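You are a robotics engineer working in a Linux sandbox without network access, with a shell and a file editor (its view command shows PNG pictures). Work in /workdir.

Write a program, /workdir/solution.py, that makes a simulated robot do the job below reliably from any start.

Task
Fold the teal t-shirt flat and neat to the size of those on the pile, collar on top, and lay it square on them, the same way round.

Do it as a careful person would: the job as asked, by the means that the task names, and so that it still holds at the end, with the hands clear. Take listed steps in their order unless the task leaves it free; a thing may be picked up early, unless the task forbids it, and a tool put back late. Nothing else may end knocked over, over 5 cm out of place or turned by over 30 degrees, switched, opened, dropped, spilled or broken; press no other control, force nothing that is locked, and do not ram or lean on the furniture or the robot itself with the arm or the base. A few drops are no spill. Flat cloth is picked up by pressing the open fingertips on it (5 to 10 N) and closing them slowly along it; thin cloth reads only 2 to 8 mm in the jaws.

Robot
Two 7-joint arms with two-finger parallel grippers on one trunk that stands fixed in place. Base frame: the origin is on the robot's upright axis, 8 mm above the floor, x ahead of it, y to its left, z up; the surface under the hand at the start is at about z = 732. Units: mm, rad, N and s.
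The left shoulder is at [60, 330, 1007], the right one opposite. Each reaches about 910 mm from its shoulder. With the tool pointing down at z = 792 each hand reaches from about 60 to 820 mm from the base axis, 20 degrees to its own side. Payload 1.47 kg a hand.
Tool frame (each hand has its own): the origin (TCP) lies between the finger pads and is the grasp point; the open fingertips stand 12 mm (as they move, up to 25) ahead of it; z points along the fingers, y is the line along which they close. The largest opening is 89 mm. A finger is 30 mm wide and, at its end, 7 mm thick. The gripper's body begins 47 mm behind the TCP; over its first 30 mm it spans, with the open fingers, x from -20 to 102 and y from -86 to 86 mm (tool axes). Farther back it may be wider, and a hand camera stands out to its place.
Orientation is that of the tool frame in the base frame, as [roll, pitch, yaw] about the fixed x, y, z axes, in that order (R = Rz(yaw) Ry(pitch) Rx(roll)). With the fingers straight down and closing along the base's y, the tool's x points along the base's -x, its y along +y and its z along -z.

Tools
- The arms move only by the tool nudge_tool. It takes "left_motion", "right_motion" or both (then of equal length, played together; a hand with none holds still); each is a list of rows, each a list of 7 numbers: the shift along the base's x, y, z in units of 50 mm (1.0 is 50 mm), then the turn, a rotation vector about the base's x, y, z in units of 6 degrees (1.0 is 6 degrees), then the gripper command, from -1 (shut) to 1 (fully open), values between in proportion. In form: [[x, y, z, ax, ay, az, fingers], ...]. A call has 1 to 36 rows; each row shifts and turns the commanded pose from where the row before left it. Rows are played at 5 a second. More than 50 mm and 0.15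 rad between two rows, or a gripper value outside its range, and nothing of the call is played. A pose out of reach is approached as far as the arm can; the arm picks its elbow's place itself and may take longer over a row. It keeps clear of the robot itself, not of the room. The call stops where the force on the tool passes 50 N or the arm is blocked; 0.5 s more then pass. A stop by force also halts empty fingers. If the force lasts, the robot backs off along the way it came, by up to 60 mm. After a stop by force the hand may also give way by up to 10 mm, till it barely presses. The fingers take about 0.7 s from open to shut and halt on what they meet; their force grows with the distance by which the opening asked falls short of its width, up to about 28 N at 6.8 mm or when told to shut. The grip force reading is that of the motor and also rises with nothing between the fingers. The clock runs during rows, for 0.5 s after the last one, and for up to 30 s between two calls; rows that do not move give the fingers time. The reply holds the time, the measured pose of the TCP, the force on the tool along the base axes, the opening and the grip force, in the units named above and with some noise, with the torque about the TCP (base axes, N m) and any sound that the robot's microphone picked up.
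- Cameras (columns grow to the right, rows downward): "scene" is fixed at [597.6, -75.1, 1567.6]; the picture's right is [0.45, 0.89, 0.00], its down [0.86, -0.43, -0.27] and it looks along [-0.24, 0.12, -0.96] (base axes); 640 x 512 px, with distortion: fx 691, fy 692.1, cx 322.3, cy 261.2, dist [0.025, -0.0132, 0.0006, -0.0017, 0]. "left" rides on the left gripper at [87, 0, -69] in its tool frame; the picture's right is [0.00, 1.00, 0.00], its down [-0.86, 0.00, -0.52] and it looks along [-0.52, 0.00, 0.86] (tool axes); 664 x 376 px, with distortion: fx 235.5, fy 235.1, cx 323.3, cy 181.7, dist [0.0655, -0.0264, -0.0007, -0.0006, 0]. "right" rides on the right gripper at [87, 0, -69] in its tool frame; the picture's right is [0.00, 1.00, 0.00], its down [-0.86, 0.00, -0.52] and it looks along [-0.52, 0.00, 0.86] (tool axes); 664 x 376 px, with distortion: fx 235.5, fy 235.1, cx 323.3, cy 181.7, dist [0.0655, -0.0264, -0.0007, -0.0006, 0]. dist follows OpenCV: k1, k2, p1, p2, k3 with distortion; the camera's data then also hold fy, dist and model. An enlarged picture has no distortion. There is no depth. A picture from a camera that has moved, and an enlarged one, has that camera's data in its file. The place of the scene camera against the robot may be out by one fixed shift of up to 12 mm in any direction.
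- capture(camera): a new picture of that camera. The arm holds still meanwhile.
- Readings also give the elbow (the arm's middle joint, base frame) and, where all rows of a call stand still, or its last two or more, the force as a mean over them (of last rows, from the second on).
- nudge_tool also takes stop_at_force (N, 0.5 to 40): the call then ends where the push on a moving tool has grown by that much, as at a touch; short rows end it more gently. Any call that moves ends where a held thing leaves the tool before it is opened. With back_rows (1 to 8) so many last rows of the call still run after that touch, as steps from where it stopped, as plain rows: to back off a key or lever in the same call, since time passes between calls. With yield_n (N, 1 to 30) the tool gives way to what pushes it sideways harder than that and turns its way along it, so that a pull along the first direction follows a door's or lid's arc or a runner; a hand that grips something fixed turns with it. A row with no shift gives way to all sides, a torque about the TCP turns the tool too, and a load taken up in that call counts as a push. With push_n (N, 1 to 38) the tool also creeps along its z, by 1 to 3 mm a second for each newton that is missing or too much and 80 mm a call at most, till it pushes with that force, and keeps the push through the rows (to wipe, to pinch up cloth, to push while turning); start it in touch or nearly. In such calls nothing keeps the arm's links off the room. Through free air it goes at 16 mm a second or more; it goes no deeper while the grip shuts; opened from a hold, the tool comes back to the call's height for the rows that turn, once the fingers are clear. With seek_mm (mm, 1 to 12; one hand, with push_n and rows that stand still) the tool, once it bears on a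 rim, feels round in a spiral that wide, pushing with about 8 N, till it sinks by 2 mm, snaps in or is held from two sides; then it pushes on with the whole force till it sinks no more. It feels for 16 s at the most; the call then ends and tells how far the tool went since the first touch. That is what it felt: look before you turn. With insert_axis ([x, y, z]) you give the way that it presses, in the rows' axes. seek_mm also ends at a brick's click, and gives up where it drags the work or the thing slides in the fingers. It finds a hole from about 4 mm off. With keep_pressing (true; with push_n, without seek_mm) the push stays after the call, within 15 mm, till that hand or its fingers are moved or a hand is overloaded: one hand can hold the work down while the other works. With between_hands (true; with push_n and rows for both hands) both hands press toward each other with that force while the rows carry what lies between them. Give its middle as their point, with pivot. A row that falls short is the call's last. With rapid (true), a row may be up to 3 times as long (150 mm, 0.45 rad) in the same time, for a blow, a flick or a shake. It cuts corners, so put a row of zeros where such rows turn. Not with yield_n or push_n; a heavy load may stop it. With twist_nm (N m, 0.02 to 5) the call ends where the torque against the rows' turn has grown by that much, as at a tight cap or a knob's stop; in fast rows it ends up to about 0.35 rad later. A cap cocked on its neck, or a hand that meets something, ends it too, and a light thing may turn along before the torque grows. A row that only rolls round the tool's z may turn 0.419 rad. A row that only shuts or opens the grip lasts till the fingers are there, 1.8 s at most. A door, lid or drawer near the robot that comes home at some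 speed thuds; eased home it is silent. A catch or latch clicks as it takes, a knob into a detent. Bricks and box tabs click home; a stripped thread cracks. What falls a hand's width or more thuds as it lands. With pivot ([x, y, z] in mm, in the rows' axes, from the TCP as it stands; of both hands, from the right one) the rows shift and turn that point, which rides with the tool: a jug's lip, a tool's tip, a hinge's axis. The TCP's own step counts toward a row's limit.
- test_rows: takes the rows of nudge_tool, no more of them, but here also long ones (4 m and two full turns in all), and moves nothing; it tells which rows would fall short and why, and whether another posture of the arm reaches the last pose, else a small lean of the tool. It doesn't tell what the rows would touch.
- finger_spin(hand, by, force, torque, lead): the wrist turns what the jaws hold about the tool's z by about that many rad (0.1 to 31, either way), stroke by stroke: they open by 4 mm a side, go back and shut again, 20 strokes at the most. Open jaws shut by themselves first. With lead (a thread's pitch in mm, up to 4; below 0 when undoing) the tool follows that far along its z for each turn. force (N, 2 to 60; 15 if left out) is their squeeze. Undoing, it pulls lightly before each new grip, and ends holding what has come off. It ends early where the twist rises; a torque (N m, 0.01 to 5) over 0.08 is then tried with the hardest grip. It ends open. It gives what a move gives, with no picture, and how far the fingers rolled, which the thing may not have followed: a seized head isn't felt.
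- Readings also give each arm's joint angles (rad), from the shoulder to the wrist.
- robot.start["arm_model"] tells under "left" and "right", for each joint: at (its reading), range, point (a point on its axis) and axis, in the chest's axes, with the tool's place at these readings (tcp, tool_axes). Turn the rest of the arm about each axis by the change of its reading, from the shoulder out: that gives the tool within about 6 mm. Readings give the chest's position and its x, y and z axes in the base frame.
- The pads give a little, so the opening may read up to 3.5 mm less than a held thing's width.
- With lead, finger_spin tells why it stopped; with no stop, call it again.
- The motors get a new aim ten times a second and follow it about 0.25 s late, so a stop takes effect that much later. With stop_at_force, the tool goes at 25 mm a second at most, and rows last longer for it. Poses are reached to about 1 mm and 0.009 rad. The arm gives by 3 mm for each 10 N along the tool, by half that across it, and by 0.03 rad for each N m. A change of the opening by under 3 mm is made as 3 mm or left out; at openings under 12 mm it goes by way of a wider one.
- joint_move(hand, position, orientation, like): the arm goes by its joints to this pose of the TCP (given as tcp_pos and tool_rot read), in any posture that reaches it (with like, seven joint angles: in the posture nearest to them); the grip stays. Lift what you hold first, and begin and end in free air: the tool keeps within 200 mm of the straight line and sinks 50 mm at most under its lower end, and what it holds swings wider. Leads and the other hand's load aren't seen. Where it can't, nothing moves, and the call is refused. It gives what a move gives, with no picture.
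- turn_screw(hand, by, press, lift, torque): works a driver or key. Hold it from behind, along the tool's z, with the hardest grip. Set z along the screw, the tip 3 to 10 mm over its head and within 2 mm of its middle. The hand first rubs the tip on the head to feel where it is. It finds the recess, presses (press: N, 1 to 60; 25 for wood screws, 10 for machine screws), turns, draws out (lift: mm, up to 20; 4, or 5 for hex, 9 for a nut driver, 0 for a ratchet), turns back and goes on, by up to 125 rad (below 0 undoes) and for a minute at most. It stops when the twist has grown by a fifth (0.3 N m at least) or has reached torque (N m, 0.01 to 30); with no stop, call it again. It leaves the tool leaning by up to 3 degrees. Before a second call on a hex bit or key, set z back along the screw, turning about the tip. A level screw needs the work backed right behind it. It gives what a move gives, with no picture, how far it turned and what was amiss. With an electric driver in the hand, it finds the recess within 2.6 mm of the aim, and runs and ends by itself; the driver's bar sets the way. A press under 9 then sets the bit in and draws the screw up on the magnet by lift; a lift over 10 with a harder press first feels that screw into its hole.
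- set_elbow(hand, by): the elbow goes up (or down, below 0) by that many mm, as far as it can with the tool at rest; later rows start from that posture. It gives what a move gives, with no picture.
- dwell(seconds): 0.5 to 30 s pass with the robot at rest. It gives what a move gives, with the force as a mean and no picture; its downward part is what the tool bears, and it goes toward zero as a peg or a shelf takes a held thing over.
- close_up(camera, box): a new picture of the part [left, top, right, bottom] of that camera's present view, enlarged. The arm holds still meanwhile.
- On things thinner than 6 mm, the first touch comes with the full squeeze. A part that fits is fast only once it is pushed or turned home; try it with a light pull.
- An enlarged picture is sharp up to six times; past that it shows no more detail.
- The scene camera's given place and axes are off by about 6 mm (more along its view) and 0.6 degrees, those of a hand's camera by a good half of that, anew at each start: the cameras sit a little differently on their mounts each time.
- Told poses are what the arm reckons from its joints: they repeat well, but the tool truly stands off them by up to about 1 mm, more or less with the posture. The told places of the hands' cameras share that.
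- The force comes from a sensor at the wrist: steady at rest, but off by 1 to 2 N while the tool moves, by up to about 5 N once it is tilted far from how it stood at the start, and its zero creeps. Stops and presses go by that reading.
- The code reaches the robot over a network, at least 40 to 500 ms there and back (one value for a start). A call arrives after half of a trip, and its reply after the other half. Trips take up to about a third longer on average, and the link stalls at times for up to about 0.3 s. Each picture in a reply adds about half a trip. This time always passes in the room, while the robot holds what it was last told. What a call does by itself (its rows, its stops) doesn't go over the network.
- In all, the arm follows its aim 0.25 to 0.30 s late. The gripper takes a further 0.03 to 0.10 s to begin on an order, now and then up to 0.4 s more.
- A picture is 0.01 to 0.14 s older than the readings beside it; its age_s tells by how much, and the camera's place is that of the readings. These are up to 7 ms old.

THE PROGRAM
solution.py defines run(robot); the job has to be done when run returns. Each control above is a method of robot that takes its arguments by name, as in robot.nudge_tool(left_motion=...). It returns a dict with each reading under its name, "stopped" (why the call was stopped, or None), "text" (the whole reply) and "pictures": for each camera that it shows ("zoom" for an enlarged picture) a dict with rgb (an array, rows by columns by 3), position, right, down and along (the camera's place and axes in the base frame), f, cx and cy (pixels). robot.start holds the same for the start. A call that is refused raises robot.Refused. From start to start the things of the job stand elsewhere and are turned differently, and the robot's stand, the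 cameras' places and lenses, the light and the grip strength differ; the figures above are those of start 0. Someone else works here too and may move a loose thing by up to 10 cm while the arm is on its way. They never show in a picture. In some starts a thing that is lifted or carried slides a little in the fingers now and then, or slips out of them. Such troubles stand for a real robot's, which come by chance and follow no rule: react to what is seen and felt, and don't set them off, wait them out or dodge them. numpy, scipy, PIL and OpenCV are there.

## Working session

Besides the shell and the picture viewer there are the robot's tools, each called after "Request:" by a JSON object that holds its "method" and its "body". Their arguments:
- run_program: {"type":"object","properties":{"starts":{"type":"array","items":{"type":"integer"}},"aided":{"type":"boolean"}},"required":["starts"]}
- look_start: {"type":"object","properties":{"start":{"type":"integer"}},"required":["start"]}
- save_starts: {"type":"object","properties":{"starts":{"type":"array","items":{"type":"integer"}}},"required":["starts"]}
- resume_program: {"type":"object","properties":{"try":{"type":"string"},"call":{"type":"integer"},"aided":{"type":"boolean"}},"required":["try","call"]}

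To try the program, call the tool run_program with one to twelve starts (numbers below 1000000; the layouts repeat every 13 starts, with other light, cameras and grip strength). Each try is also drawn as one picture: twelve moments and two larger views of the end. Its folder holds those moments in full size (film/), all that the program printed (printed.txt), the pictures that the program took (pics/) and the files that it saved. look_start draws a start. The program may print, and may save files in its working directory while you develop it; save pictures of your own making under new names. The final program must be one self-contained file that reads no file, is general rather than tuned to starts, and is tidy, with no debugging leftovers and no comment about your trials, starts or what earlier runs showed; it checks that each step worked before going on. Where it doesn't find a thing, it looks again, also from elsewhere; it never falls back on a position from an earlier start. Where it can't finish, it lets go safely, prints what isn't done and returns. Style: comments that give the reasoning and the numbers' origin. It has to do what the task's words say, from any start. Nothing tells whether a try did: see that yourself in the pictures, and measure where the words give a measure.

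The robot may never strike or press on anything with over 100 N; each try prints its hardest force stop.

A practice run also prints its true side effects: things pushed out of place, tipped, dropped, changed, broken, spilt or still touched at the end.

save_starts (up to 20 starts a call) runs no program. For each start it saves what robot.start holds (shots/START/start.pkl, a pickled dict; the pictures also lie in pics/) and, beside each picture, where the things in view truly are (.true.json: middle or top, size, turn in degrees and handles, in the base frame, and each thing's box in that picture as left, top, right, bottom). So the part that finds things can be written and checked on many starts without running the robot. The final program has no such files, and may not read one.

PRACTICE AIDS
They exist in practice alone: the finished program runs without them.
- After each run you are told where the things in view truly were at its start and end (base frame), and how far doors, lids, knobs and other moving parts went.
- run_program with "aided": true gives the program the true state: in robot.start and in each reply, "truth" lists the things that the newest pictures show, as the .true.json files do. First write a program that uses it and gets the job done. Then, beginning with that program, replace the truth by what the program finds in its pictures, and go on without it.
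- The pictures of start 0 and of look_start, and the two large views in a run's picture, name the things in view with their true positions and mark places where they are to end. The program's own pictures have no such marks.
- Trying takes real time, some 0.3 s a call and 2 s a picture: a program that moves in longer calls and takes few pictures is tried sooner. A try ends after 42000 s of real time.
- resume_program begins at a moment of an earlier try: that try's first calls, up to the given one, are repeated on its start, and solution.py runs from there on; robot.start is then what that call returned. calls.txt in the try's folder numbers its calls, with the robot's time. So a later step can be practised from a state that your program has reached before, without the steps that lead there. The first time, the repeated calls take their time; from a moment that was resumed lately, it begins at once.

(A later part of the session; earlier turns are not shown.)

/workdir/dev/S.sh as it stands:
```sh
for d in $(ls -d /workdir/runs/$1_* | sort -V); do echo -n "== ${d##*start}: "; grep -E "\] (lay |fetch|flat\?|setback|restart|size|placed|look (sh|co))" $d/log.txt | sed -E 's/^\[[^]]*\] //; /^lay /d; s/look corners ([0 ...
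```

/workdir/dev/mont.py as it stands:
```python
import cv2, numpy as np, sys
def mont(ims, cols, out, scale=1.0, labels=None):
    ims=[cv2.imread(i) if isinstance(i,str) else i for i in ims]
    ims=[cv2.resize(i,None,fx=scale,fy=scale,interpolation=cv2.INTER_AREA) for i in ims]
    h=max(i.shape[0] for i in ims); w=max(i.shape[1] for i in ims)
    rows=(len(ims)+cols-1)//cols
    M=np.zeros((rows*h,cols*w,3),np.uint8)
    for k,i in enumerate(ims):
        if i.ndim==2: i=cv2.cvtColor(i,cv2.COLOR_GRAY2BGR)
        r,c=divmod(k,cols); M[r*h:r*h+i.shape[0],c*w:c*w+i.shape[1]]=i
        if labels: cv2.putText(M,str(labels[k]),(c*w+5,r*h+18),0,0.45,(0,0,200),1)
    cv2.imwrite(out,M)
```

```bash
cd /workdir && sed -n 1,300p src/50_job.py
```

```text
# -------------------------------------------------------------------- the job

V = dict(one=False, redo=False, mess=None, tries=3) #D
CREASE = WIDTH / 2 - 6  # where a side is folded; the loop of the fold adds 6 mm
RAKE = 0.25             # lifts the inner finger by the folded shirt's thickness, 13 mm over a 50 mm opening
SIDE_SPOTS = np.array([(HEM[0], 35), (225, 310)])  # about where the hands take a side: at the hem and at the cuff


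class Lay:
    """Where cloth is trailed out: its held edge ends at origin, and it runs off from there along `along`."""

    def __init__(self, origin, line, side):
        # line points from the right hand to the left; the cloth lies to its left (side 1) or right (-1).
        self.origin, self.line = origin, line
        self.along = direction(line + side * np.pi / 2)

    def place(self, left, back):
        return self.origin + np.multiply.outer(back, self.along) + np.multiply.outer(left, direction(self.line))


def arch(start, shift, top, end, change=(0, 0, 0)):
    """The steps that carry cloth over a crease and down to the height `end`, while the tool turns by `change`."""
    shape = (0.03, 0.3), (0.15, 0.7), (0.35, 1), (0.65, 1), (0.85, 0.7), (0.97, 0.3), (1, 0)  # half an ellipse
    return [(start + share * shift, rise * top + (1 - rise) * end * (share > 0.5), turn(change, min(1, 1.5 * share)))
            for share, rise in shape]


class Job(Bench):
    leeway = 1.0  # a factor on the limits for neatness; it grows each time the job is begun anew

    # Spreading the shirt out

    def folding_effort(self, spot):
        """How hard it is to fold a flat shirt whose own point (u, v) lies at spot(u, v)."""
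        # The shoulders weigh most: they need both hands at once, while a side can be folded in two goes.
        cost = 0.5 * self.effort(spot(65, 400), spot(-65, 400)) + 0.2 * self.effort(spot(65, 30), spot(-65, 30))
        for side in (1, -1):
            hem, cuff = (spot(side * u, v) for u, v in SIDE_SPOTS)
            cost += 0.3 * np.minimum(self.effort(hem, cuff), 400 + self.effort(hem) + self.effort(cuff))
            cost += lack(self.off_pile(cuff), 100) ** 2 / 50 + lack(self.on_table(cuff), 30)  # room for a finger
        return cost

    def places_to_lay(self, shape, span, sides, later):
        """Where cloth of this shape can be laid, best first. later(lay) is the cost of the next steps there."""
        arms = self.arms
        depth = shape[:, 1].max()
        cover = traced(shape, 45)
        cover = np.vstack([cover, (cover + cover.mean(0)) / 2])
        places = self.plan.xy[::3, ::3].reshape(-1, 2)
        places = places[(self.room(places) > -15) & (self.effort(places) < 200)]
        found = []
        for line, side in itertools.product(np.radians(np.arange(20, 161, 10)), sides):
            lay = Lay(places, line, side)
            # Trailed cloth lands within about 50 mm of its aim, so it is kept that far from the pile and the edge.
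            under = Lay(places[:, None], line, side).place(*cover.T)
            margin = self.on_table(under).min(1)
            cost = later(lay) + 3 * lack(self.off_pile(under).min(1), 55)
            cost += 0.6 * lack(margin, 45) + lack(margin, 5) ** 2 / 10
            # The hands should stand upright, in the middle of their reach, and side by side.
            ends, starts = ([lay.place(u, back) for u in (span / 2, -span / 2)] for back in (0, 0.95 * depth + 25))
            for hand, end, start in zip(HANDS, ends, starts):
                cost += 0.5 * arms.lean_needed(hand, end, self.z) + 0.1 * arms.lean_needed(hand, start, self.z + depth)
                cost += np.abs(arms.distance(hand, end) - 520) / 100
            cost += 200 * lack(self.abreast(*starts), 0.35) + 60 * (1 - self.abreast(*ends))
            found.append((cost.min(), Lay(places[np.argmin(cost)], line, side)))
        found.sort(key=lambda option: option[0])
        log('lays', [(int(c), int(np.degrees(l.line)), int(np.sign(l.along[0]))) for c, l in found[:5]]) #D
        return [lay for cost, lay in found[:6] if cost < 600]

    def spread(self, spots, depth, lays, give, run, heap=False):
        """Lifts the shirt by two spots (the left hand's first), pulls them apart by up to `give`, and trails it out.

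        It hangs `depth` deep and is trailed over `run`. Returns the direction in which it then lies."""
        arms = self.arms
        if not all(spots):
            raise OutOfReach("the hands cannot get to the cloth there")
        left, right = (grips[0].place for grips in spots)
        span, middle, top = norm(left - right), (left + right) / 2, depth + 30
        first = np.pi / 2 + wrap(bearing(left - right) - np.pi / 2)

        def step(grip, centre, line, span, height):
            place = centre + (span if grip.hand == "left" else -span) / 2 * direction(line)
            return place, height, self.twisted(grip, place, line - first)

        def over(grip, back, span, height):
            return step(grip, lay.place(0, back), lay.line, span, height)

        def trail(grip, span):
            # The hands sink about as fast as they go on. Their last step goes back a little, or what
            # hangs ahead of the fingers would be tucked under.
            stages = (run, depth), (run - 0.37 * depth, 0.52 * depth), (run - 0.95 * depth + 65, 50), (-12, 35), (0, 7)
            return [over(grip, back, span, height) for back, height in stages]

        def route(_, grip):
            shift, twist = lay.place(0, run) - middle, lay.line - first
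            lift = [step(grip, middle + shift * share, first + twist * share, span - 8, top * share ** 0.6)
                    for share in (0.33, 0.66, 1)]
            return [(grip.place, 25, STRAIGHT)] + lift + trail(grip, span)[1::2]

        for lay in lays:
            with contextlib.suppress(OutOfReach):
                grips, steps = self.choose(spots, route, tests=4)
                break
        else:
            raise OutOfReach("there is no place in reach to lay the shirt")
        log('lay', lay.origin, np.degrees(lay.line), lay.along, span) #D

        def poses(both):
            return {hand: self.held(grip, *mine) for (hand, grip), mine in zip(grips.items(), both)}

        self.pinch(grips, steps, heap)
        self.go([(steps[0], 30)] + [(lifted, 60) for lifted in steps[1:4]])
        self.check_hold(HANDS)
        # 2.5 N pulls the edge straight. The hands run on a little, and a pinch lets go at about 6 N.
        widest = min(span + give, 520)  # from a corner of the hem to the other side's cuff
        arms.go([(poses(over(grip, run, widest, top) for grip in grips.values()), 4)], stop_at_force=2.5)
        self.check_hold(HANDS)
        taut = norm(np.subtract(*(arms.aim[hand].point + arms.aim[hand].rot @ grips[hand].spot for hand in HANDS)))
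        log('span', taut - 10) #D
        path = [(poses(both), CARRY) for both in zip(*(trail(grip, taut - 10) for grip in grips.values()))]
        self.where = lay.place(0, depth / 2)
        self.go(path + self.release(path[-1][0], [-lay.along] * 2, 22))
        return lay.along

    @staticmethod
    def face_down(sight, left, right):
        """The sides of the line between two held places on which the shirt may be laid, to come face down."""
        side = leftward(unit(left - right)) @ (sight.centre - left)
        if abs(side) < 90:  # it is still a heap, and may fall open either way
            return 1, -1
        return [-np.sign(side) if sight.print_area > PRINT_AREA / 6 else np.sign(side)]

    def by_corners(self, sight, corners, heap):
        spots = []
        for hand, corner in zip(HANDS, corners):
            inward = sight.inward(corner)
            spots.append(self.heap_grips(corner, inward, 16, hands=[hand]) if heap
                         else self.edge_grips(corner, inward, 30, 1.0, hands=[hand]))
        # Corners not much farther apart than the hem is long let the shirt hang at full length. Held wider,
        # as by its sleeves, it hangs less deep, and a heap's corners lie between the two.
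        if not heap and norm(corners[0] - corners[1]) <= 2 * HEM[0] + 40:
            span, depth, shape = 2 * HEM[0] - 40, NECK[1], OUTLINE - (0, 15)
        else:
            span, depth = (380, 370) if heap else (450, 350)
            shape = np.array([(-1, 0), (1, 0), (0.8, 1), (-0.8, 1)]) * (span / 2 + 30, depth - 20)
        lays = self.places_to_lay(shape, span, self.face_down(sight, *corners),
                                  lambda lay: 0.7 * self.effort(*(lay.place(u, depth - 50) for u in (150, -150))))
        return self.spread(spots, depth, lays, 260, 0.95 * depth, heap=True)

    @staticmethod
    def corner_pairs(sight, trailing):
        """Pairs of corners to take a shapeless shirt by, best first.

        What hung lowest, and now trails, is the shirt's other end, so taking its two corners soon leads to the hem."""
        way = np.zeros(2) if trailing is None else trailing
        pairs = sorted(itertools.combinations(sight.tips(), 2),
                       key=lambda pair: -norm(pair[0] - pair[1]) - sum(pair) @ way)
        if trailing is not None:
            pairs.insert(0, [sight.edge[np.argmax(sight.edge @ (way + side * leftward(way)))] for side in (0.8, -0.8)])
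        return [(a, b) for a, b in pairs if norm(a - b) > 120][:6]  # two hands need that much room

    def by_shoulders(self, sight, shoulders, neck):
        """Hung by its shoulders, the shirt loses its twists and its sleeves fall out."""
        span = norm(shoulders[0] - shoulders[1])
        depth = np.interp(span / 2, (NECK[0], CUFF_TOP[0]), (NECK[1], CUFF_TOP[1])) + 10  # its weight stretches it
        shape = (0, depth - 25) - np.clip(OUTLINE, (-HEM[0], 0), (HEM[0], NECK[1]))
        belly = neck.place((0, -330))  # towards here the jaws shut square to the shoulders' seams
        spots = [self.edge_grips(place, unit(belly - place), 18, 1.0, hands=[hand])
                 for hand, place in zip(HANDS, shoulders)]
        lays = self.places_to_lay(shape, span, self.face_down(sight, *shoulders),
                                  lambda lay: self.folding_effort(lambda u, v: lay.place(u, depth - 25 - v)))
        return self.spread(spots, depth, lays, 70, 1.06 * depth)  # a little dragging pulls it smooth

    def drag(self, sight, corner, stages):
        """Takes the shirt with one hand by a corner, carries that through (place, height) stages and lets it go."""
        inward = sight.inward(corner)
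        grips, steps = self.choose([self.heap_grips(corner, inward, 22)],
                                   lambda _, grip: [(*stage, STRAIGHT) for stage in [(grip.place, 30)] + stages])
        self.pinch(grips, steps, heap=True)
        self.where = (stages[-2][0] + stages[-1][0]) / 2 if len(stages) > 2 else sight.centre
        self.go([(step, CARRY) for step in steps] + self.release(steps[-1], [-inward], 0))

    def bring(self, sight, pair, trailing):
        """Drags the one of two corners that its hand hardly gets to into that hand's reach."""
        hand, corner = max(zip(HANDS, pair), key=lambda option: self.strain(*option))
        goal = self.free_place(corner, WIDE / 2, lambda places: 6 * self.strain(hand, places))
        log('bring', hand, corner, goal) #D
        # Dragged by more than half of its width, the shirt gathers into a rope.
        if self.strain(hand, corner) < 30 or not 30 < norm(goal - corner) < 260:
            raise OutOfReach("dragging a corner would not help")
        self.drag(sight, corner, [(goal, 30), (goal, 8)])
        return trailing

    def fetch(self, sight):
        """Lifts the shirt with one hand, by whatever corner it reaches, and trails it out between the two hands."""
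        # It hangs 520 mm deep at most, and is laid out over half of that.
        far = OTHER[self.arms.nearer(sight.centre)]
        start = self.free_place(sight.centre, 90, lambda places: (
            3 * self.strain(far, places) + 2 * np.abs(self.arms.distance(far, places) - 550)))
        end = self.free_place(sight.centre, 130, lambda places: (
            3 * self.effort(places, np.broadcast_to(start, places.shape)) + 5 * np.abs(norm(places - start) - 260)))
        log('fetch', start, end) #D
        for corner in sorted(sight.tips(), key=self.effort) + [sight.edge[0]]:
            if V['mess'] is not None: corner = sight.centre + V['mess']; V['mess'] = None; end = start #D
            with contextlib.suppress(OutOfReach):
                return self.drag(sight, corner, [(sight.centre, 520), (start, 520), (start, 400), (end, 30)])
        raise GiveUp("the hands cannot get to the shirt")

    def open_out(self, sight, ways):
        """Spreads the shirt in the first of these ways that is in reach; returns that way and where it then trails."""
        for step, pair, more in ways:
            _DBG['name'] = step.__name__.replace('by_', ''); log('by', _DBG['name']) #D
            with contextlib.suppress(OutOfReach):
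                return step, step(sight, pair if self.hands_for(*pair) == HANDS else pair[::-1], more)
        _DBG['name'] = 'fetch'; log('by fetch') #D
        return self.fetch, self.fetch(sight)

    def as_flat(self, sight, neck, limit):
        """The shirt's frame if it lies flat and face down where it can be folded, else None."""
        shirt = Frame(neck.place((0, -NECK[1])), neck.angle)
        borne = self.on_table(shirt.place(BODY_TRACE)) > 0  # what overhangs droops out of shape
        if borne.mean() < 0.6 or sight.print_area > PRINT_AREA / 10:
            return None
        shirt, miss = fit_outline(sight.edge, BODY_TRACE[borne], [shirt])
        body, effort = shirt.place(BODY_TRACE), self.folding_effort(lambda u, v: shirt.place((u, v)))
        log('flat?', miss, min(sight.reach(shirt, (side, 0), 200, 380) for side in (1, -1)), effort, sight.area, self.room(shirt.place(BODY_TRACE)).min()) #D
        clear = self.on_table(body).min() > -SIDE_SPOTS[0, 1] and self.off_pile(body).min() > 5
        return shirt if miss < limit and effort < 520 and clear else None  # shoulders out of reach cost more

    def flatten(self):
        """Gets the shirt flat and face down where it can be folded; returns the sight of it and its frame."""
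        # A flat body misses its outline by 2 to 3 mm, one with a tucked corner by 4. What hanging does not cure
        # is put up with in the end. A curled sleeve does no harm, as it ends up inside the folds.
        trailing, hung, failed, limit = None, 0, 0, 3.2
        for _ in range(16):
            sight, ways = self.look(4), []
            # Without its sleeves and a corner the shirt still covers three quarters of its area.
            if sight.area > 0.74 * FLAT_AREA and (neck := sight.neck()):
                if hung and (shirt := self.as_flat(sight, neck, limit)):
                    return sight, shirt
                trailing = -neck.along
                if hung < 2:
                    ways.append((self.by_shoulders, sight.beside(neck, 165), neck))  # just beyond the sleeves' seams
            ways += [(self.by_corners, pair, trailing is None) for pair in self.corner_pairs(sight, trailing)]
            if ways and trailing is not None:
                ways.insert(1, (self.bring, ways[0][1], trailing))
            if V['mess'] is not None: ways = [] #D
            try:
                step, trailing = self.open_out(sight, ways[max(failed - 1, 0):])  # after two failures, another way
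                hung, failed = {self.by_shoulders: hung + 1, self.bring: hung}.get(step, 0), 0
                limit += 0.35 * (step == self.by_shoulders)
            except Setback:
                log('setback', __import__('sys').exc_info()[1]) #D
                self.recover()
                trailing, failed = None, failed + 1
        self.look() #D
        raise GiveUp("the shirt would not lie flat")

    # Folding. A repeated attempt bites a little farther in and presses a little harder.

    def fold(self, spots, route, way, stroke, attempt):
        grips, steps = self.choose(spots, route)
        self.pinch(grips, steps, deeper=0.5 * attempt, least=1.7)  # a doubled edge reads 2 mm; less slips out
        self.go([(step, 35) for step in steps])
        self.go(self.arms.untangled(self.release(steps[-1], [way] * 2, stroke)))

    @staticmethod
    def as_strip(shirt, touched, folded, sight):
        """Checks that the shirt lies flat with these sides folded in; returns the sight of it and its frame."""
        unmoved = np.all([side * BODY_TRACE[:, 0] < CREASE - 18 for side in touched], 0)
        creases = [(side * CREASE, v) for side in folded for v in range(10, 400, 20)]
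        shirt, miss = fit_outline(sight.edge, np.vstack([BODY_TRACE[unmoved], *creases]),
                                  [shirt, Frame(sight.centre - NECK[1] / 2 * shirt.along, shirt.angle)])
        own = shirt.own(sight.edge)
        log('widths', miss, np.ptp(own[:, 1]), np.array([[sight.reach(shirt, (s, 0), v - 10, v + 10) for v in (15, 100, 200, 300, 385)] for s in (1, -1)])) #D
        if miss > 6.5 or abs(np.ptp(own[:, 1]) - NECK[1]) > SIZE_LIMIT:  # twice the miss of a flat body
            raise Setback("the shirt no longer lies flat")
        for side in touched:
            narrowest = min(sight.reach(shirt, (side, 0), v - 10, v + 10) for v in (100, 200, 300, 385))
            # The first crease may run 3 degrees askew, for the second is made parallel to it.
            widest = np.max(side * own[:, 0] - (len(folded) < 2) * 0.05 * (NECK[1] - own[:, 1]))
            if narrowest < WIDTH / 2 - SIZE_LIMIT or side in folded and 2 * widest > WIDTH + SIZE_LIMIT:
                raise Setback("a side is not folded as it should be")
        return sight, shirt

    def fold_side(self, side, sight, shirt, attempt):
        """Folds in what still sticks out on one side: by cuff and hem at once, or else by the first of them."""
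        out = side * shirt.across
        own = shirt.own(sight.edge)
        # The cuff is taken just below its outermost point, and high enough for the shoulder to come along.
        cuff = np.clip(own[np.argmax(side * own[:, 0] * (own[:, 1] > ARMPIT[1] - 20)), 1] - 10, 295, 345)
        hem = 45 + 8 * attempt
        other = sight.reach(shirt, (-side, 0), hem, hem + 20)
        second = other < HEM[0] - 25

        def spot(v):
            edge = sight.edge_along(shirt.place((0, v)), out)
            edge = edge - lack(self.on_table(edge), 12) * out  # what overhangs cannot be pinched
            log('side', shirt.own(edge).round()) #D
            if side * shirt.own(edge)[0] < landing(v)[0] + 30:
```

```bash
cd /workdir && sed -n 300,570p src/50_job.py
```

```text
            if side * shirt.own(edge)[0] < landing(v)[0] + 30:
                raise OutOfReach("nothing sticks out there")
            return self.edge_grips(edge, -out, (22 if v == hem else 18) + 3 * attempt, 0.8)

        def landing(v):
            # The crease and the height of letting go. The second hem makes up for a wide first one, and
            # the second cuff is dropped from over the first, which a stroke would crumple.
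            if v == hem:
                return CREASE - second * max(other - CREASE - 4, 0), 7
            return (CREASE - 2, 26) if second else (CREASE, 9)

        def route(number, grip):
            crease, end = landing(marks[number])
            # Jaws set askew bite deeper with one corner. On the way they come square, and tip over with the cloth.
            skew = bearing(-out) - bearing(grip.closing)
            radius = side * shirt.own(grip.place)[0] - crease - FINGER_HALF * abs(np.sin(skew))
            tipped = swing(out, 0.5) @ tool(bearing(grip.shut.rot[:, 0]) + skew)
            # At half the height of a circle the cloth stays slack, and does not drag the shirt along.
            return arch(grip.place, -2 * radius * out, 15 + radius / 2, end, turn_between(grip.shut.rot, tipped))

        for marks in [(cuff, hem)] * (attempt < 3) + [(cuff,), (CUFF_LOW[1] + 25,), (hem,)]:
            with contextlib.suppress(OutOfReach):
                return self.fold([spot(v) for v in marks], route, -out, 15, attempt)
        raise OutOfReach("the hands cannot fold the side in as it lies")

    def fold_in_half(self, sight, shirt, attempt):
        """Carries the shoulders over onto the hem, which brings the collar's front on top."""
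        def middle(v):
            reaches = [side * sight.reach(shirt, (side, 0), v - 30, v + 30) for side in (1, -1)]
            return shirt.place((np.mean(reaches), v))

        def shoulder(side):
            u = side * (sight.reach(strip, (side, 0), 360, 390) - FINGER_HALF - 4)
            return sight.edge_along(strip.place((u, 350)), strip.along)

        def route(_, grip):
            radius = strip.own(grip.place)[1] - crease
            drawn = grip.place + draw * strip.along
            return ([(place, 20, STRAIGHT) for place in (grip.place, drawn) if draw]
                    + arch(drawn, -2 * radius * strip.along, 130, 16))

        strip = Frame(sight.edge_along(middle(60), -shirt.along), bearing(middle(350) - middle(60)))
        # The shoulders' corners are to meet the hem; the loop of the fold and the pinch take up 26 mm.
        crease = (sight.reach(strip, (0, 1), -70, 70) - (NECK[1] - CORNER[1]) - 26) / 2
        # Where the hands could not both get to the hem, they first draw the whole shirt on.
        best = min(range(0, 161, 40), key=lambda by: (
            by / 5 + self.effort(*strip.place([(72, by - 50), (-72, by - 50)])) ** 2 / 200))
        log('half', crease, best, [strip.own(shoulder(s)).round() for s in (1, -1)]) #D
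        self.where = strip.place((0, 80 + best))
        spots = [self.edge_grips(shoulder(side), -strip.along, 26 + 3 * attempt, 1.15) for side in (1, -1)]
        for draw in (best, best / 2, best + 40, 0):
            with contextlib.suppress(OutOfReach):
                return self.fold(spots, route, -strip.along, 28, attempt)
        raise OutOfReach("the hands cannot fold the shirt in half where it lies")

    @staticmethod
    def as_halved(angle, sight):
        """Checks that the shirt is folded over, print up; returns the sight of it and its frame.

        Its collar may still hang over the table's edge."""
        if abs(sight.area / FOLDED_AREA - 1) > 0.25 or sight.print_area < PRINT_AREA / 3:
            raise Setback("the shirt is not folded in half")
        return sight, fit_folded(sight.edge, [angle])[0]

    def as_packet(self, angle, sight, finished=False):
        """Checks that the shirt is smooth and shaped like those on the pile; returns the sight of it and its frame."""
        self.as_halved(angle, sight)
        packet, miss = fit_folded(sight.edge, [angle])
        size = np.ptp(packet.own(sight.edge), axis=0)
        # An edge this far inside the outline means that a lower layer sticks out too far.
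        collar = norm(sight.top.xy - packet.place((0, LENGTH / 2))) < COLLAR
        creased = sight.top.area(sight.creases(JUT_LIMIT) & ~collar)
        log('size', size, miss, sight.print_area, creased) #D
        # A mean miss of two pixels passes, and so does one crease of 6 cm, whose shadow is 5 mm wide.
        # Hanging from the hands and being patted smooths the shirt, so less is asked of it before that.
        most_miss, most_creased = np.multiply((4.4, 300) if finished else (5.6, 1200), self.leeway)
        if miss > most_miss or creased > most_creased or np.abs(size - (WIDTH, LENGTH)).max() > SIZE_LIMIT:
            raise Setback("the folded shirt is not as neat as the others")
        return sight, packet

    # Putting it on the pile

    def beside_pile(self, sight):
        """The place for the folded shirt next to the pile, with room for a hand between the two."""
        return self.pile.place((np.sign(self.pile.own(sight.centre)[0]) * (WIDTH + 90), -10))

    def turn_round(self, sight, packet):
        """Turns the folded shirt like the pile, at a place from where it can be put on it."""
        # Its corners sweep 145 mm. Two hands work best straight ahead of the trunk; one needs it next to the pile.
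        if all(self.arms.distance(hand, self.pile.origin) < REACH + WIDTH / 2 for hand in HANDS):
            goal = self.free_place(sight.centre, 160, lambda places: norm(places - (540, -30)) ** 2 / 100)
        else:
            goal = self.free_place(self.beside_pile(sight), 160, lambda places: 0)
        self.slide(sight, goal, wrap(self.pile.angle - packet.angle))

    def carry(self, sight, packet, attempt):
        """Peels the folded shirt up by both sides, lets it hang and rolls it down onto the pile, fold first."""
        fold, collar = -sight.reach(packet, (0, -1), -60, 60), sight.reach(packet, (0, 1), -70, 70)
        # The lower half is what the upper one and the fold's 15 mm leave over. The hands take it 35 mm from its hem.
        drop = NECK[1] - (collar - fold) - 15 - 35
        edges = [sight.edge_along(packet.place((0, fold + drop)), side * packet.across) for side in (1, -1)]
        packet = Frame(packet.place((packet.own(np.mean(edges, 0))[0], fold)), packet.angle)
        goal = Frame(self.pile.place((-2, (fold - collar) / 2 + 2)), self.pile.angle)
        twist, half, top = wrap(goal.angle - packet.angle), norm(edges[0] - edges[1]) / 2, self.pile_height
        log('packet', collar - fold, 2 * half, np.degrees(twist)) #D

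        def route(_, grip):
            u = packet.own(grip.place)[0]
            u += np.sign(u) * 6  # keeps the cloth between the hands taut
            # Quarter circles about the fold: up from the table, and, a little slack, down onto the pile.
            up = [(packet.place((u, drop * np.cos(a) + 25 * np.sin(a))), grip.z - self.z + 10 + drop * np.sin(a),
                   STRAIGHT) for a in (0.15, 0.6, 1.1)]
            first, last = packet.place((0, 20)), goal.place((0, -25))
            across = [(Frame(first + (last - first) * share, packet.angle + twist * share).place((u, 0)),
                       drop + top + 35, turn(UP, twist * share)) for share in (0, 0.33, 0.66, 1)]
            down = [(goal.place((u, drop * np.cos(a) - 25 * np.sin(a))), top + 8 + (drop - 50) * np.sin(a),
                     turn(UP, twist)) for a in (np.pi / 2, 1.1, 0.7, 0.35, 0.12, 0)]
            return up + across + down

        # To catch the lower half too, the hands bite as far in as they can without touching each other.
        for apart in range(92 if attempt else 104, 120, 6):
            spots = [self.edge_grips(edge, -side * packet.across, half - apart / 2, 0.4, rake=RAKE)
                     for side, edge in zip((1, -1), edges)]
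            with contextlib.suppress(OutOfReach):
                grips, steps = self.choose(spots, route, steady=1.3)
                break
        else:
            raise OutOfReach("the two hands cannot carry the shirt to the pile")
        # All the layers keep the jaws over 6 mm apart. With under 5, the lower half is loose and may fall open.
        self.pinch(grips, steps, layers=3, deeper=0.5 * attempt, least=5.6 if attempt < 2 else 4)
        self.go([(step, 35) for step in steps[:7]])
        self.check_hold(grips)
        if attempt < 2 and self.pile_moved(self.arms.picture(self.arms.nearer(goal.origin)), 12):
            back = [(step, 30) for step in steps[5::-1]]
            self.go(back + self.release(steps[0], [packet.across, -packet.across], 30, 44))
            self.measure_pile()
            raise Setback("the pile has been moved")
        self.go([(step, 30) for step in steps[7:]])
        self.where = self.pile.origin
        self.go(self.release(steps[-1], [goal.across, -goal.across], 30, 44))

    def draw_onto_pile(self, sight, packet, attempt):
        """With one hand: takes the side next to the pile by its middle, and draws the shirt up over the pile's edge."""
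        side = -np.sign(self.pile.own(sight.centre)[0])
        beside = self.beside_pile(sight)
        if not self.ground(sight.centre) and norm(sight.centre - beside) > 30:
            self.slide(sight, beside, wrap(self.pile.angle - packet.angle))
            sight, packet = self.as_packet(self.pile.angle, self.look())
        own = packet.own(sight.edge)
        packet = Frame(packet.place((own.min(0) + own.max(0)) / 2), packet.angle)
        edge = sight.edge_along(packet.place((0, -8)), side * packet.across)  # level with its centre of weight
        twist, way = turn(UP, wrap(self.pile.angle - packet.angle)), -side * self.pile.own(packet.origin)[0]
        # (way still to go, height over the pile): held this high, the cloth slides over the edge without pushing it.
        stages = (215, 40), (150, 45), (100, 55), (45, 58), (10, 38), (-8, 18), (-8, 8)

        def route(_, grip):
            u, v = packet.own(grip.place)
            return [(grip.place, grip.z - self.z + 20, STRAIGHT)] + [
                (self.pile.place((u - side * back, v)), self.pile_height + height, twist)
                for back, height in stages if back < way]

        grips, steps = self.choose([self.edge_grips(edge, -side * packet.across, 40, 0.3, rake=RAKE)], route)
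        self.pinch(grips, steps, layers=3, deeper=0.5 * attempt, least=4)
        self.go([(step, 25) for step in steps])
        self.where = self.pile.origin
        self.go(self.release(steps[-1], [side * self.pile.across], 30, 44))

    def stack(self, sight, packet, attempt):
        try:
            if V['one']: raise OutOfReach #D
            self.carry(sight, packet, attempt)
        except OutOfReach:
            self.draw_onto_pile(sight, packet, attempt)
        _DBG['name'] = 'placed' #D

    def as_stacked(self, sight, finished=False):
        """Checks that the shirt lies on the pile, square and still folded."""
        if not self.ground(sight.centre):
            raise Setback("the shirt is not on the pile")
        own = self.pile.own(sight.edge)
        log('placed', own.min(0), own.max(0), sight.area / np.ptp(own, axis=0).prod()) #D
        if _DBG['name'] == 'patted': side_view(self, self.arms.nearer(self.pile.origin)) #D
        if V['redo'] and _DBG['name'] == 'patted': V.update(redo=False); raise Setback('test') #D
        self.as_packet(self.pile.angle, sight, finished)
        beyond = np.array([own.max(0), -own.min(0)]) - (WIDTH / 2, LENGTH / 2)
        if beyond.max() > (JUT_LIMIT + 1) * self.leeway or beyond.min() < 3 - SIZE_LIMIT:
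            raise Setback("the shirt does not lie square on the pile")

    def pat(self):
        """Pats the shirt down on the pile; friction between the layers then keeps the loops of its folds flat."""
        hand, z, path = self.arms.nearer(self.pile.origin), self.z + self.pile_height, []
        rot = tool(bearing(self.arms.outward(hand, self.pile.origin)))
        for v, u in itertools.product((45, -22, -87), (0, -63, 63)):  # from the collar to 3 cm within the edges
            pose = self.arms.eased(hand, Pose(np.append(self.pile.place((u, v)), z), rot, 20))
            # About 5 N squeezes the folded shirt to 10 mm. The pauses keep the fingers from cutting corners.
            high, low = ({hand: pose.resting(z + height)} for height in (50, 9))
            path += [(high, CARRY), (high, CARRY), (low, 21), (low, 21), (high, 21)]
        self.go(path)

    # The whole job

    def insist(self, step, seen, before, after):
        """Does a step and returns what after() makes of the sight.

        If it failed, it is tried again as long as before() finds the shirt as it was."""
        for attempt in range(4):
            try:
                step(*seen, attempt)
            except OutOfReach:
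                raise
            except Setback:
                log('setback', __import__('sys').exc_info()[1]); _DBG['name'] = 'again' #D
                self.recover()
            sight = self.look()
            try:
                return after(sight)
            except Setback as setback:
                log('setback', setback) #D
                trouble = setback
            try:
                seen = before(sight)
            except Setback:
                break
        raise trouble

    def fold_and_stack(self):
        sight, shirt = self.flatten()
        _DBG['shirt'] = (shirt.origin.tolist(), float(shirt.angle)) #D
        # A side that is hard to reach goes first, so that the other can make up for it.
        first = max((1, -1), key=lambda side: self.effort(*shirt.place(SIDE_SPOTS * (side, 1))) > 200)
        for *folded, side in ((first,), (first, -first)):
            touched = partial(self.as_strip, shirt, folded + [side])
            _DBG['name'] = f'side{side}' #D
            sight, shirt = self.insist(partial(self.fold_side, side), (sight, shirt),
                                       partial(touched, folded), partial(touched, folded + [side]))
        _DBG['name'] = 'half' #D
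        halved = self.insist(self.fold_in_half, (sight, shirt), partial(self.as_strip, shirt, (1, -1), (1, -1)),
                             partial(self.as_halved, shirt.angle + np.pi))
        self.turn_round(*halved)
        self.measure_pile()
        as_packet = partial(self.as_packet, self.pile.angle)
        turned = as_packet(self.look())
        _DBG['name'] = 'placed' #D
        self.insist(self.stack, turned, as_packet, self.as_stacked)
        self.pat()
        _DBG['name'] = 'patted' #D
        self.as_stacked(self.look(), finished=True)


def run(robot):
    V.update(VARIANTS.get(round(10 * robot.start['pictures']['scene']['position'][0]), {})); log('variant', V) #D
    job = Job(robot)
    try:
        job.survey()
        for _ in range(5):
            if _ == V['tries']: break #D
            try:
                return job.fold_and_stack()
            except Setback as setback:
                log('restart', setback); _DBG['name'] = 'restart' #D
                trouble = setback
                job.leeway += 0.1
                job.recover()
    except (Setback, GiveUp, robot.Refused) as reason:
        import traceback; log(traceback.format_exc()) #D
        trouble = reason
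        job.let_go()
    print("The shirt is not neatly on the pile:", trouble)
```

```bash
cd /workdir && bash dev/S.sh 041 700; ls runs/041_start140 | head -60
```

```text
== 23: F C51 C39 F C79 C126 C131 S (4.16,252) S (2.01,240) !a side is not folded a restart the hands cannot fold the sid C66 C77 C116 C129 S (2.47,249) !a side is not folded a restart a side is not folded as it sh !stopped in row 8 (left C28 C54 C104 C120 C123 S (1.85,874) S (1.42,252) !a side is not folded a restart the hands cannot fold the shi 
== 36: C98 C141 S (3.37,37) [200,238] 4.0 placed [-102,-112] [113,119] 0.9 [215,240] 104 !folded shirt is not as [215,240] 104 restart the folded shirt is not as ne F C66 C117 S (2.83,23) [201,227] 228 restart the folded shirt is not as ne C69 C120 S (2.3,26) !a side is not folded a restart the hands cannot fold the sid 
== 112: C100 C134 S (2.41,85) [196,220] 112 placed [-96,-113] [106,115] 0.87 [195,230] 596 placed [-95,-116] [103,116] 0.9 [194,233] 16 
== 113: C100 C132 S (3.09,5.3) [196,228] 52 placed [-102,-116] [91,118] 0.9 [191,233] 0.0 placed [-100,-119] [93,119] 0.9 [192,237] 0.0 
== 119: C109 C129 S (6.2,6.79) S (2.31,4.46) [186,228] 0.0 placed [-94,-115] [97,117] 0.92 [192,232] 0.0 placed [-95,-119] [95,122] 0.92 [190,240] 0.0 
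== 125: C102 C96 C136 S (2.26,90) !shirt is not folded in restart the shirt is not folded in ha C37 C44 C126 C138 C86 C110 C113 C129 C137 !left hand has lost the S C81 C125 S (3.37,85) [200,221] 224 placed [-90,-112] [104,118] 0.92 [194,229] 380 placed [-92,-114] [102,120] 0.92 [193,235] 124 
== 126: C98 C130 S (3.39,24) [177,234] 0.0 placed [-93,-117] [98,118] 0.89 [189,236] 0.0 placed [-94,-119] [96,119] 0.91 [189,239] 0.0 
== 127: F C48 C81 C117 C136 C137 S (2.36,262) !jaws caught too little !shirt no longer lies f !a side is not folded a [191,226] 576 placed [-106,-117] [96,116] 0.87 [202,233] 308 placed [-107,-121] [91,117] 0.88 [198,237] 248 
== 140: F C96 C135 S (2.46,250) !jaws caught too little !shirt no longer lies f !a side is not folded a restart the hands cannot fold the sid C63 C130 !jaws caught too little S C118 S (2.86,247) !a side is not folded a [207,212] 2244 restart the folded shirt is not as ne C27 F C86 C129 S (2.79,227) !a side is not folded a !stopped in row 13 (rig !shirt is not folded in [244,245] 1880 restart the folded shirt is not as ne 
== 153: C99 C133 S (3.58,36) S (2.77,25) !stopped in row 4 (left [183,226] 84 placed [-110,-117] [95,111] 0.87 [205,227] 756 !folded shirt is not as [205,227] 756 restart the folded shirt is not as ne F C47 C120 S C130 S (2.68,21) !shirt no longer lies f !jaws caught too little !shirt is not folded in [202,216] 404 placed [-107,-116] [116,109] 0.85 [215,218] 1152 !folded shirt is not as [215,218] 1152 restart the folded shirt is not as ne F C71 C99 C105 S (2.2,38) !a side is not folded a restart a side is not folded as it sh 
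== 166: F C85 C95 C121 S C124 S (4.04,253) S (2.71,255) !a side is not folded a restart a side is not folded as it sh F C77 C100 !stopped in row 11 (lef C29 C63 C127 C114 C122 C134 S (2.23,240) !a side is not folded a !shirt no longer lies f restart the hands cannot fold the sid C71 C82 C131 S C136 S (2.09,245) !jaws caught too little !shirt no longer lies f !a side is not folded a restart a side is not folded as it sh 
== 192: F C90 C87 C100 C98 C129 S C135 S (1.7,249) !a side is not folded a restart the hands cannot fold the sid C67 C133 !stopped in row 12 (lef S F C92 C123 S !left hand has lost the C22 C87 C109 C102 C124 C121 
calls.txt
film
film.png
log.txt
pics
printed.txt
s02.pkl
s03.pkl
s04.pkl
s05.pkl
s06.pkl
s07.pkl
s08.pkl
s09.pkl
s10.pkl
s11.pkl
s12.pkl
s13.pkl
s14.pkl
s15.pkl
s16.pkl
s17.pkl
s18.pkl
s19.pkl
s20.pkl
s21.pkl
s22.pkl
s23.pkl
s24.pkl
s25.pkl
s26.pkl
s27.pkl
s28.pkl
s29.pkl
s30.pkl
s31.pkl
s32.pkl
s33.pkl
s34.pkl
s35.pkl
s36.pkl
s37.pkl
solution.py
v01_table.jpg
v02_heap.jpg
v03_fetch.jpg
v04_corners.jpg
v05_corners.jpg
v06_shoulders.jpg
v07_side1.jpg
v08_again.jpg
v09_again.jpg
v10_restart.jpg
v11_corners.jpg
v12_corners.jpg
v13_bring.jpg
v14_shoulders.jpg
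v15_shoulders.jpg
v16_corners.jpg
v17_shoulders.jpg
```

```bash
cd /workdir && grep -n -B14 -A6 'stopped in row 13' runs/041_start140/log.txt | cut -c1-260 | head -70
```

```text
596-[ 6003 748.7 c307] grips 2.33 [('right', 40, 0, 28), ('left', 10, 18, 35)]
597-[ 6031 755.8 c308]   r 17 [426, -314, 746] w 2.0 F [-3.2  3.  16.1] q [ 0.6  0.1 -0.5  2.6  0.1  0.4 -0.8] SHORT [4.03 6.31 4.19] 0.01
598-[ 6031 755.8 c308]   l 17 [667, -138, 749] w 2.4 F [-0.7  1.3  5.6] q [ 0.8  1.2 -0.2  0.8 -0.1  1.   1. ]
599-[ 6082 759.5 c309]   r 10 [503, -422, 763] w 2.0 F [ 0.3 -0.5  0.8] q [ 0.1  0.6 -0.6  1.8  0.5  1.3 -1.4]
600-[ 6082 759.5 c309]   l 10 [711, -189, 755] w 2.4 F [ 0.2 -0.1  1.3] q [ 0.8  1.2 -0.2  1.   0.1  0.3  1.4]
601-[ 6119 765.0 c311]   r 17 [522, -468, 1147] w 88.8 F [-0.7 -0.2  0.3] q [ 0.4 -0.4 -0.7  1.9  0.1  1.1  0.1]
602-[ 6119 765.0 c311]   l 17 [533, -140, 1137] w 88.8 F [-0.1 -0.4  0.5] q [ 0.   0.1  0.8  1.7  0.2  0.6 -0.1]
603-[ 6121 765.0 c313] look side1 75984.0 0.0 True
604-[ 6122 765.0 c314] pile moved? 0.0 0.0
605-[ 6122 765.0 c314] widths 4.46 437.63 [[88, 93, 93, 100, 84], [76, 93, 96, 93, 89]]
606-[ 6122 765.0 c314] half 186.12 0 [array([ 59., 408.]), array([-78., 401.])]
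607-[ 6123 765.0 c315] grips 1.83 [('left', -48, 47, 48), ('right', -48, 0, 15)]
608-[ 6139 770.8 c316]   l 16 [434, -443, 757] w 17.6 F [ 0.1 -0.2  2.7] q [ 1.1  1.3 -0.   0.9 -0.8  0.2  1. ] SHORT [-13.2  -12.07   5.22] 0.01
609-[ 6139 770.8 c316]   r 16 [526, -536, 747] w 36.8 F [3.  0.7 6.4] q [ 0.2  0.5 -0.6  2.1  0.4  0.7  0.1] SHORT [ -9.35 -14.79   5.49] 0.01
610:[ 6139 770.8 c316]    ! stops so far: 1, the hardest at 74 N / stopped in row 13 (right hand): the force on the tool passed its limit at 74 N (the readings are from after the stop); the commanded pose is now the measured one
611:[ 6139 770.8 c316] setback stopped in row 13 (right hand): the force on the tool passed its limit at 74 N (the readings are from after the stop); the commanded pose is now the measured one
612-[ 6156 773.4 c317]   l 7 [398, -369, 921] w 34.4 F [ 0.1 -0.4  1.2] q [ 1.1  0.6 -0.   1.5 -0.9  0.2  1.1]
613-[ 6156 773.4 c317]   r 7 [439, -505, 930] w 33.6 F [-0.2  0.   0.4] q [ 0.4 -0.2 -0.7  2.2 -0.2  1.1  0.6] SHORT [-7.44 -4.53  7.76] 0.02
614-[ 6156 773.4 c317]    ! stops so far: 1, the hardest at 74 N
615-[ 6158 776.1 c318]   l 5 [639, -92, 1137] w 88.3 F [ 0.4 -0.2  0.3] q [0.1 0.3 0.5 1.4 0.1 0.7 0. ]
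616-[ 6158 776.1 c318]   r 5 [632, -416, 1150] w 88.8 F [-0.3 -0.2  0. ] q [ 0.5  0.  -0.8  1.6  0.4  1.2 -0.1]
617-[ 6158 776.1 c318]    ! stops so far: 1, the hardest at 74 N
```

```bash
cd /workdir && ls runs/041_start140/*.jpg | tail -12; cat dev/z.py; cat runs/041_start140/printed.txt | tail -20; sed -n 314,318p runs/041_start140/calls.txt | cut -c1-1500
```

```text
runs/041_start140/z26_fetch.jpg
runs/041_start140/z27_fetch.jpg
runs/041_start140/z28_corners.jpg
runs/041_start140/z29_bring.jpg
runs/041_start140/z30_corners.jpg
runs/041_start140/z31_shoulders.jpg
runs/041_start140/z32_side-1.jpg
runs/041_start140/z33_side-1.jpg
runs/041_start140/z34_side1.jpg
runs/041_start140/z35_again.jpg
runs/041_start140/z36_again.jpg
runs/041_start140/z37_spun.jpg
import sys,glob,re,os; sys.path.insert(0,'/workdir/dev')
from mont import *
# z.py 'run dir glob' regex scale cols
fs=[f for d in sorted(glob.glob('/workdir/runs/'+sys.argv[1]),key=lambda d:(d.split('/')[-1][:3],int(re.findall(r'start(\d+)',d)[0]))) for f in sorted(glob.glob(d+'/z*.jpg')) if re.search(sys.argv[2],os.path.basename(f))]
mont(fs,int(sys.argv[4]),'/workdir/view/o.png',float(sys.argv[3]),[f.split('/')[-2].replace('start','')+' '+os.path.basename(f)[1:-4] for f in fs])
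The shirt is not neatly on the pile: the folded shirt is not as neat as the others
314 766.8 s close_up
315 767.4 s test_rows
316 770.8 s nudge_tool
317 773.4 s nudge_tool
318 776.1 s nudge_tool
```

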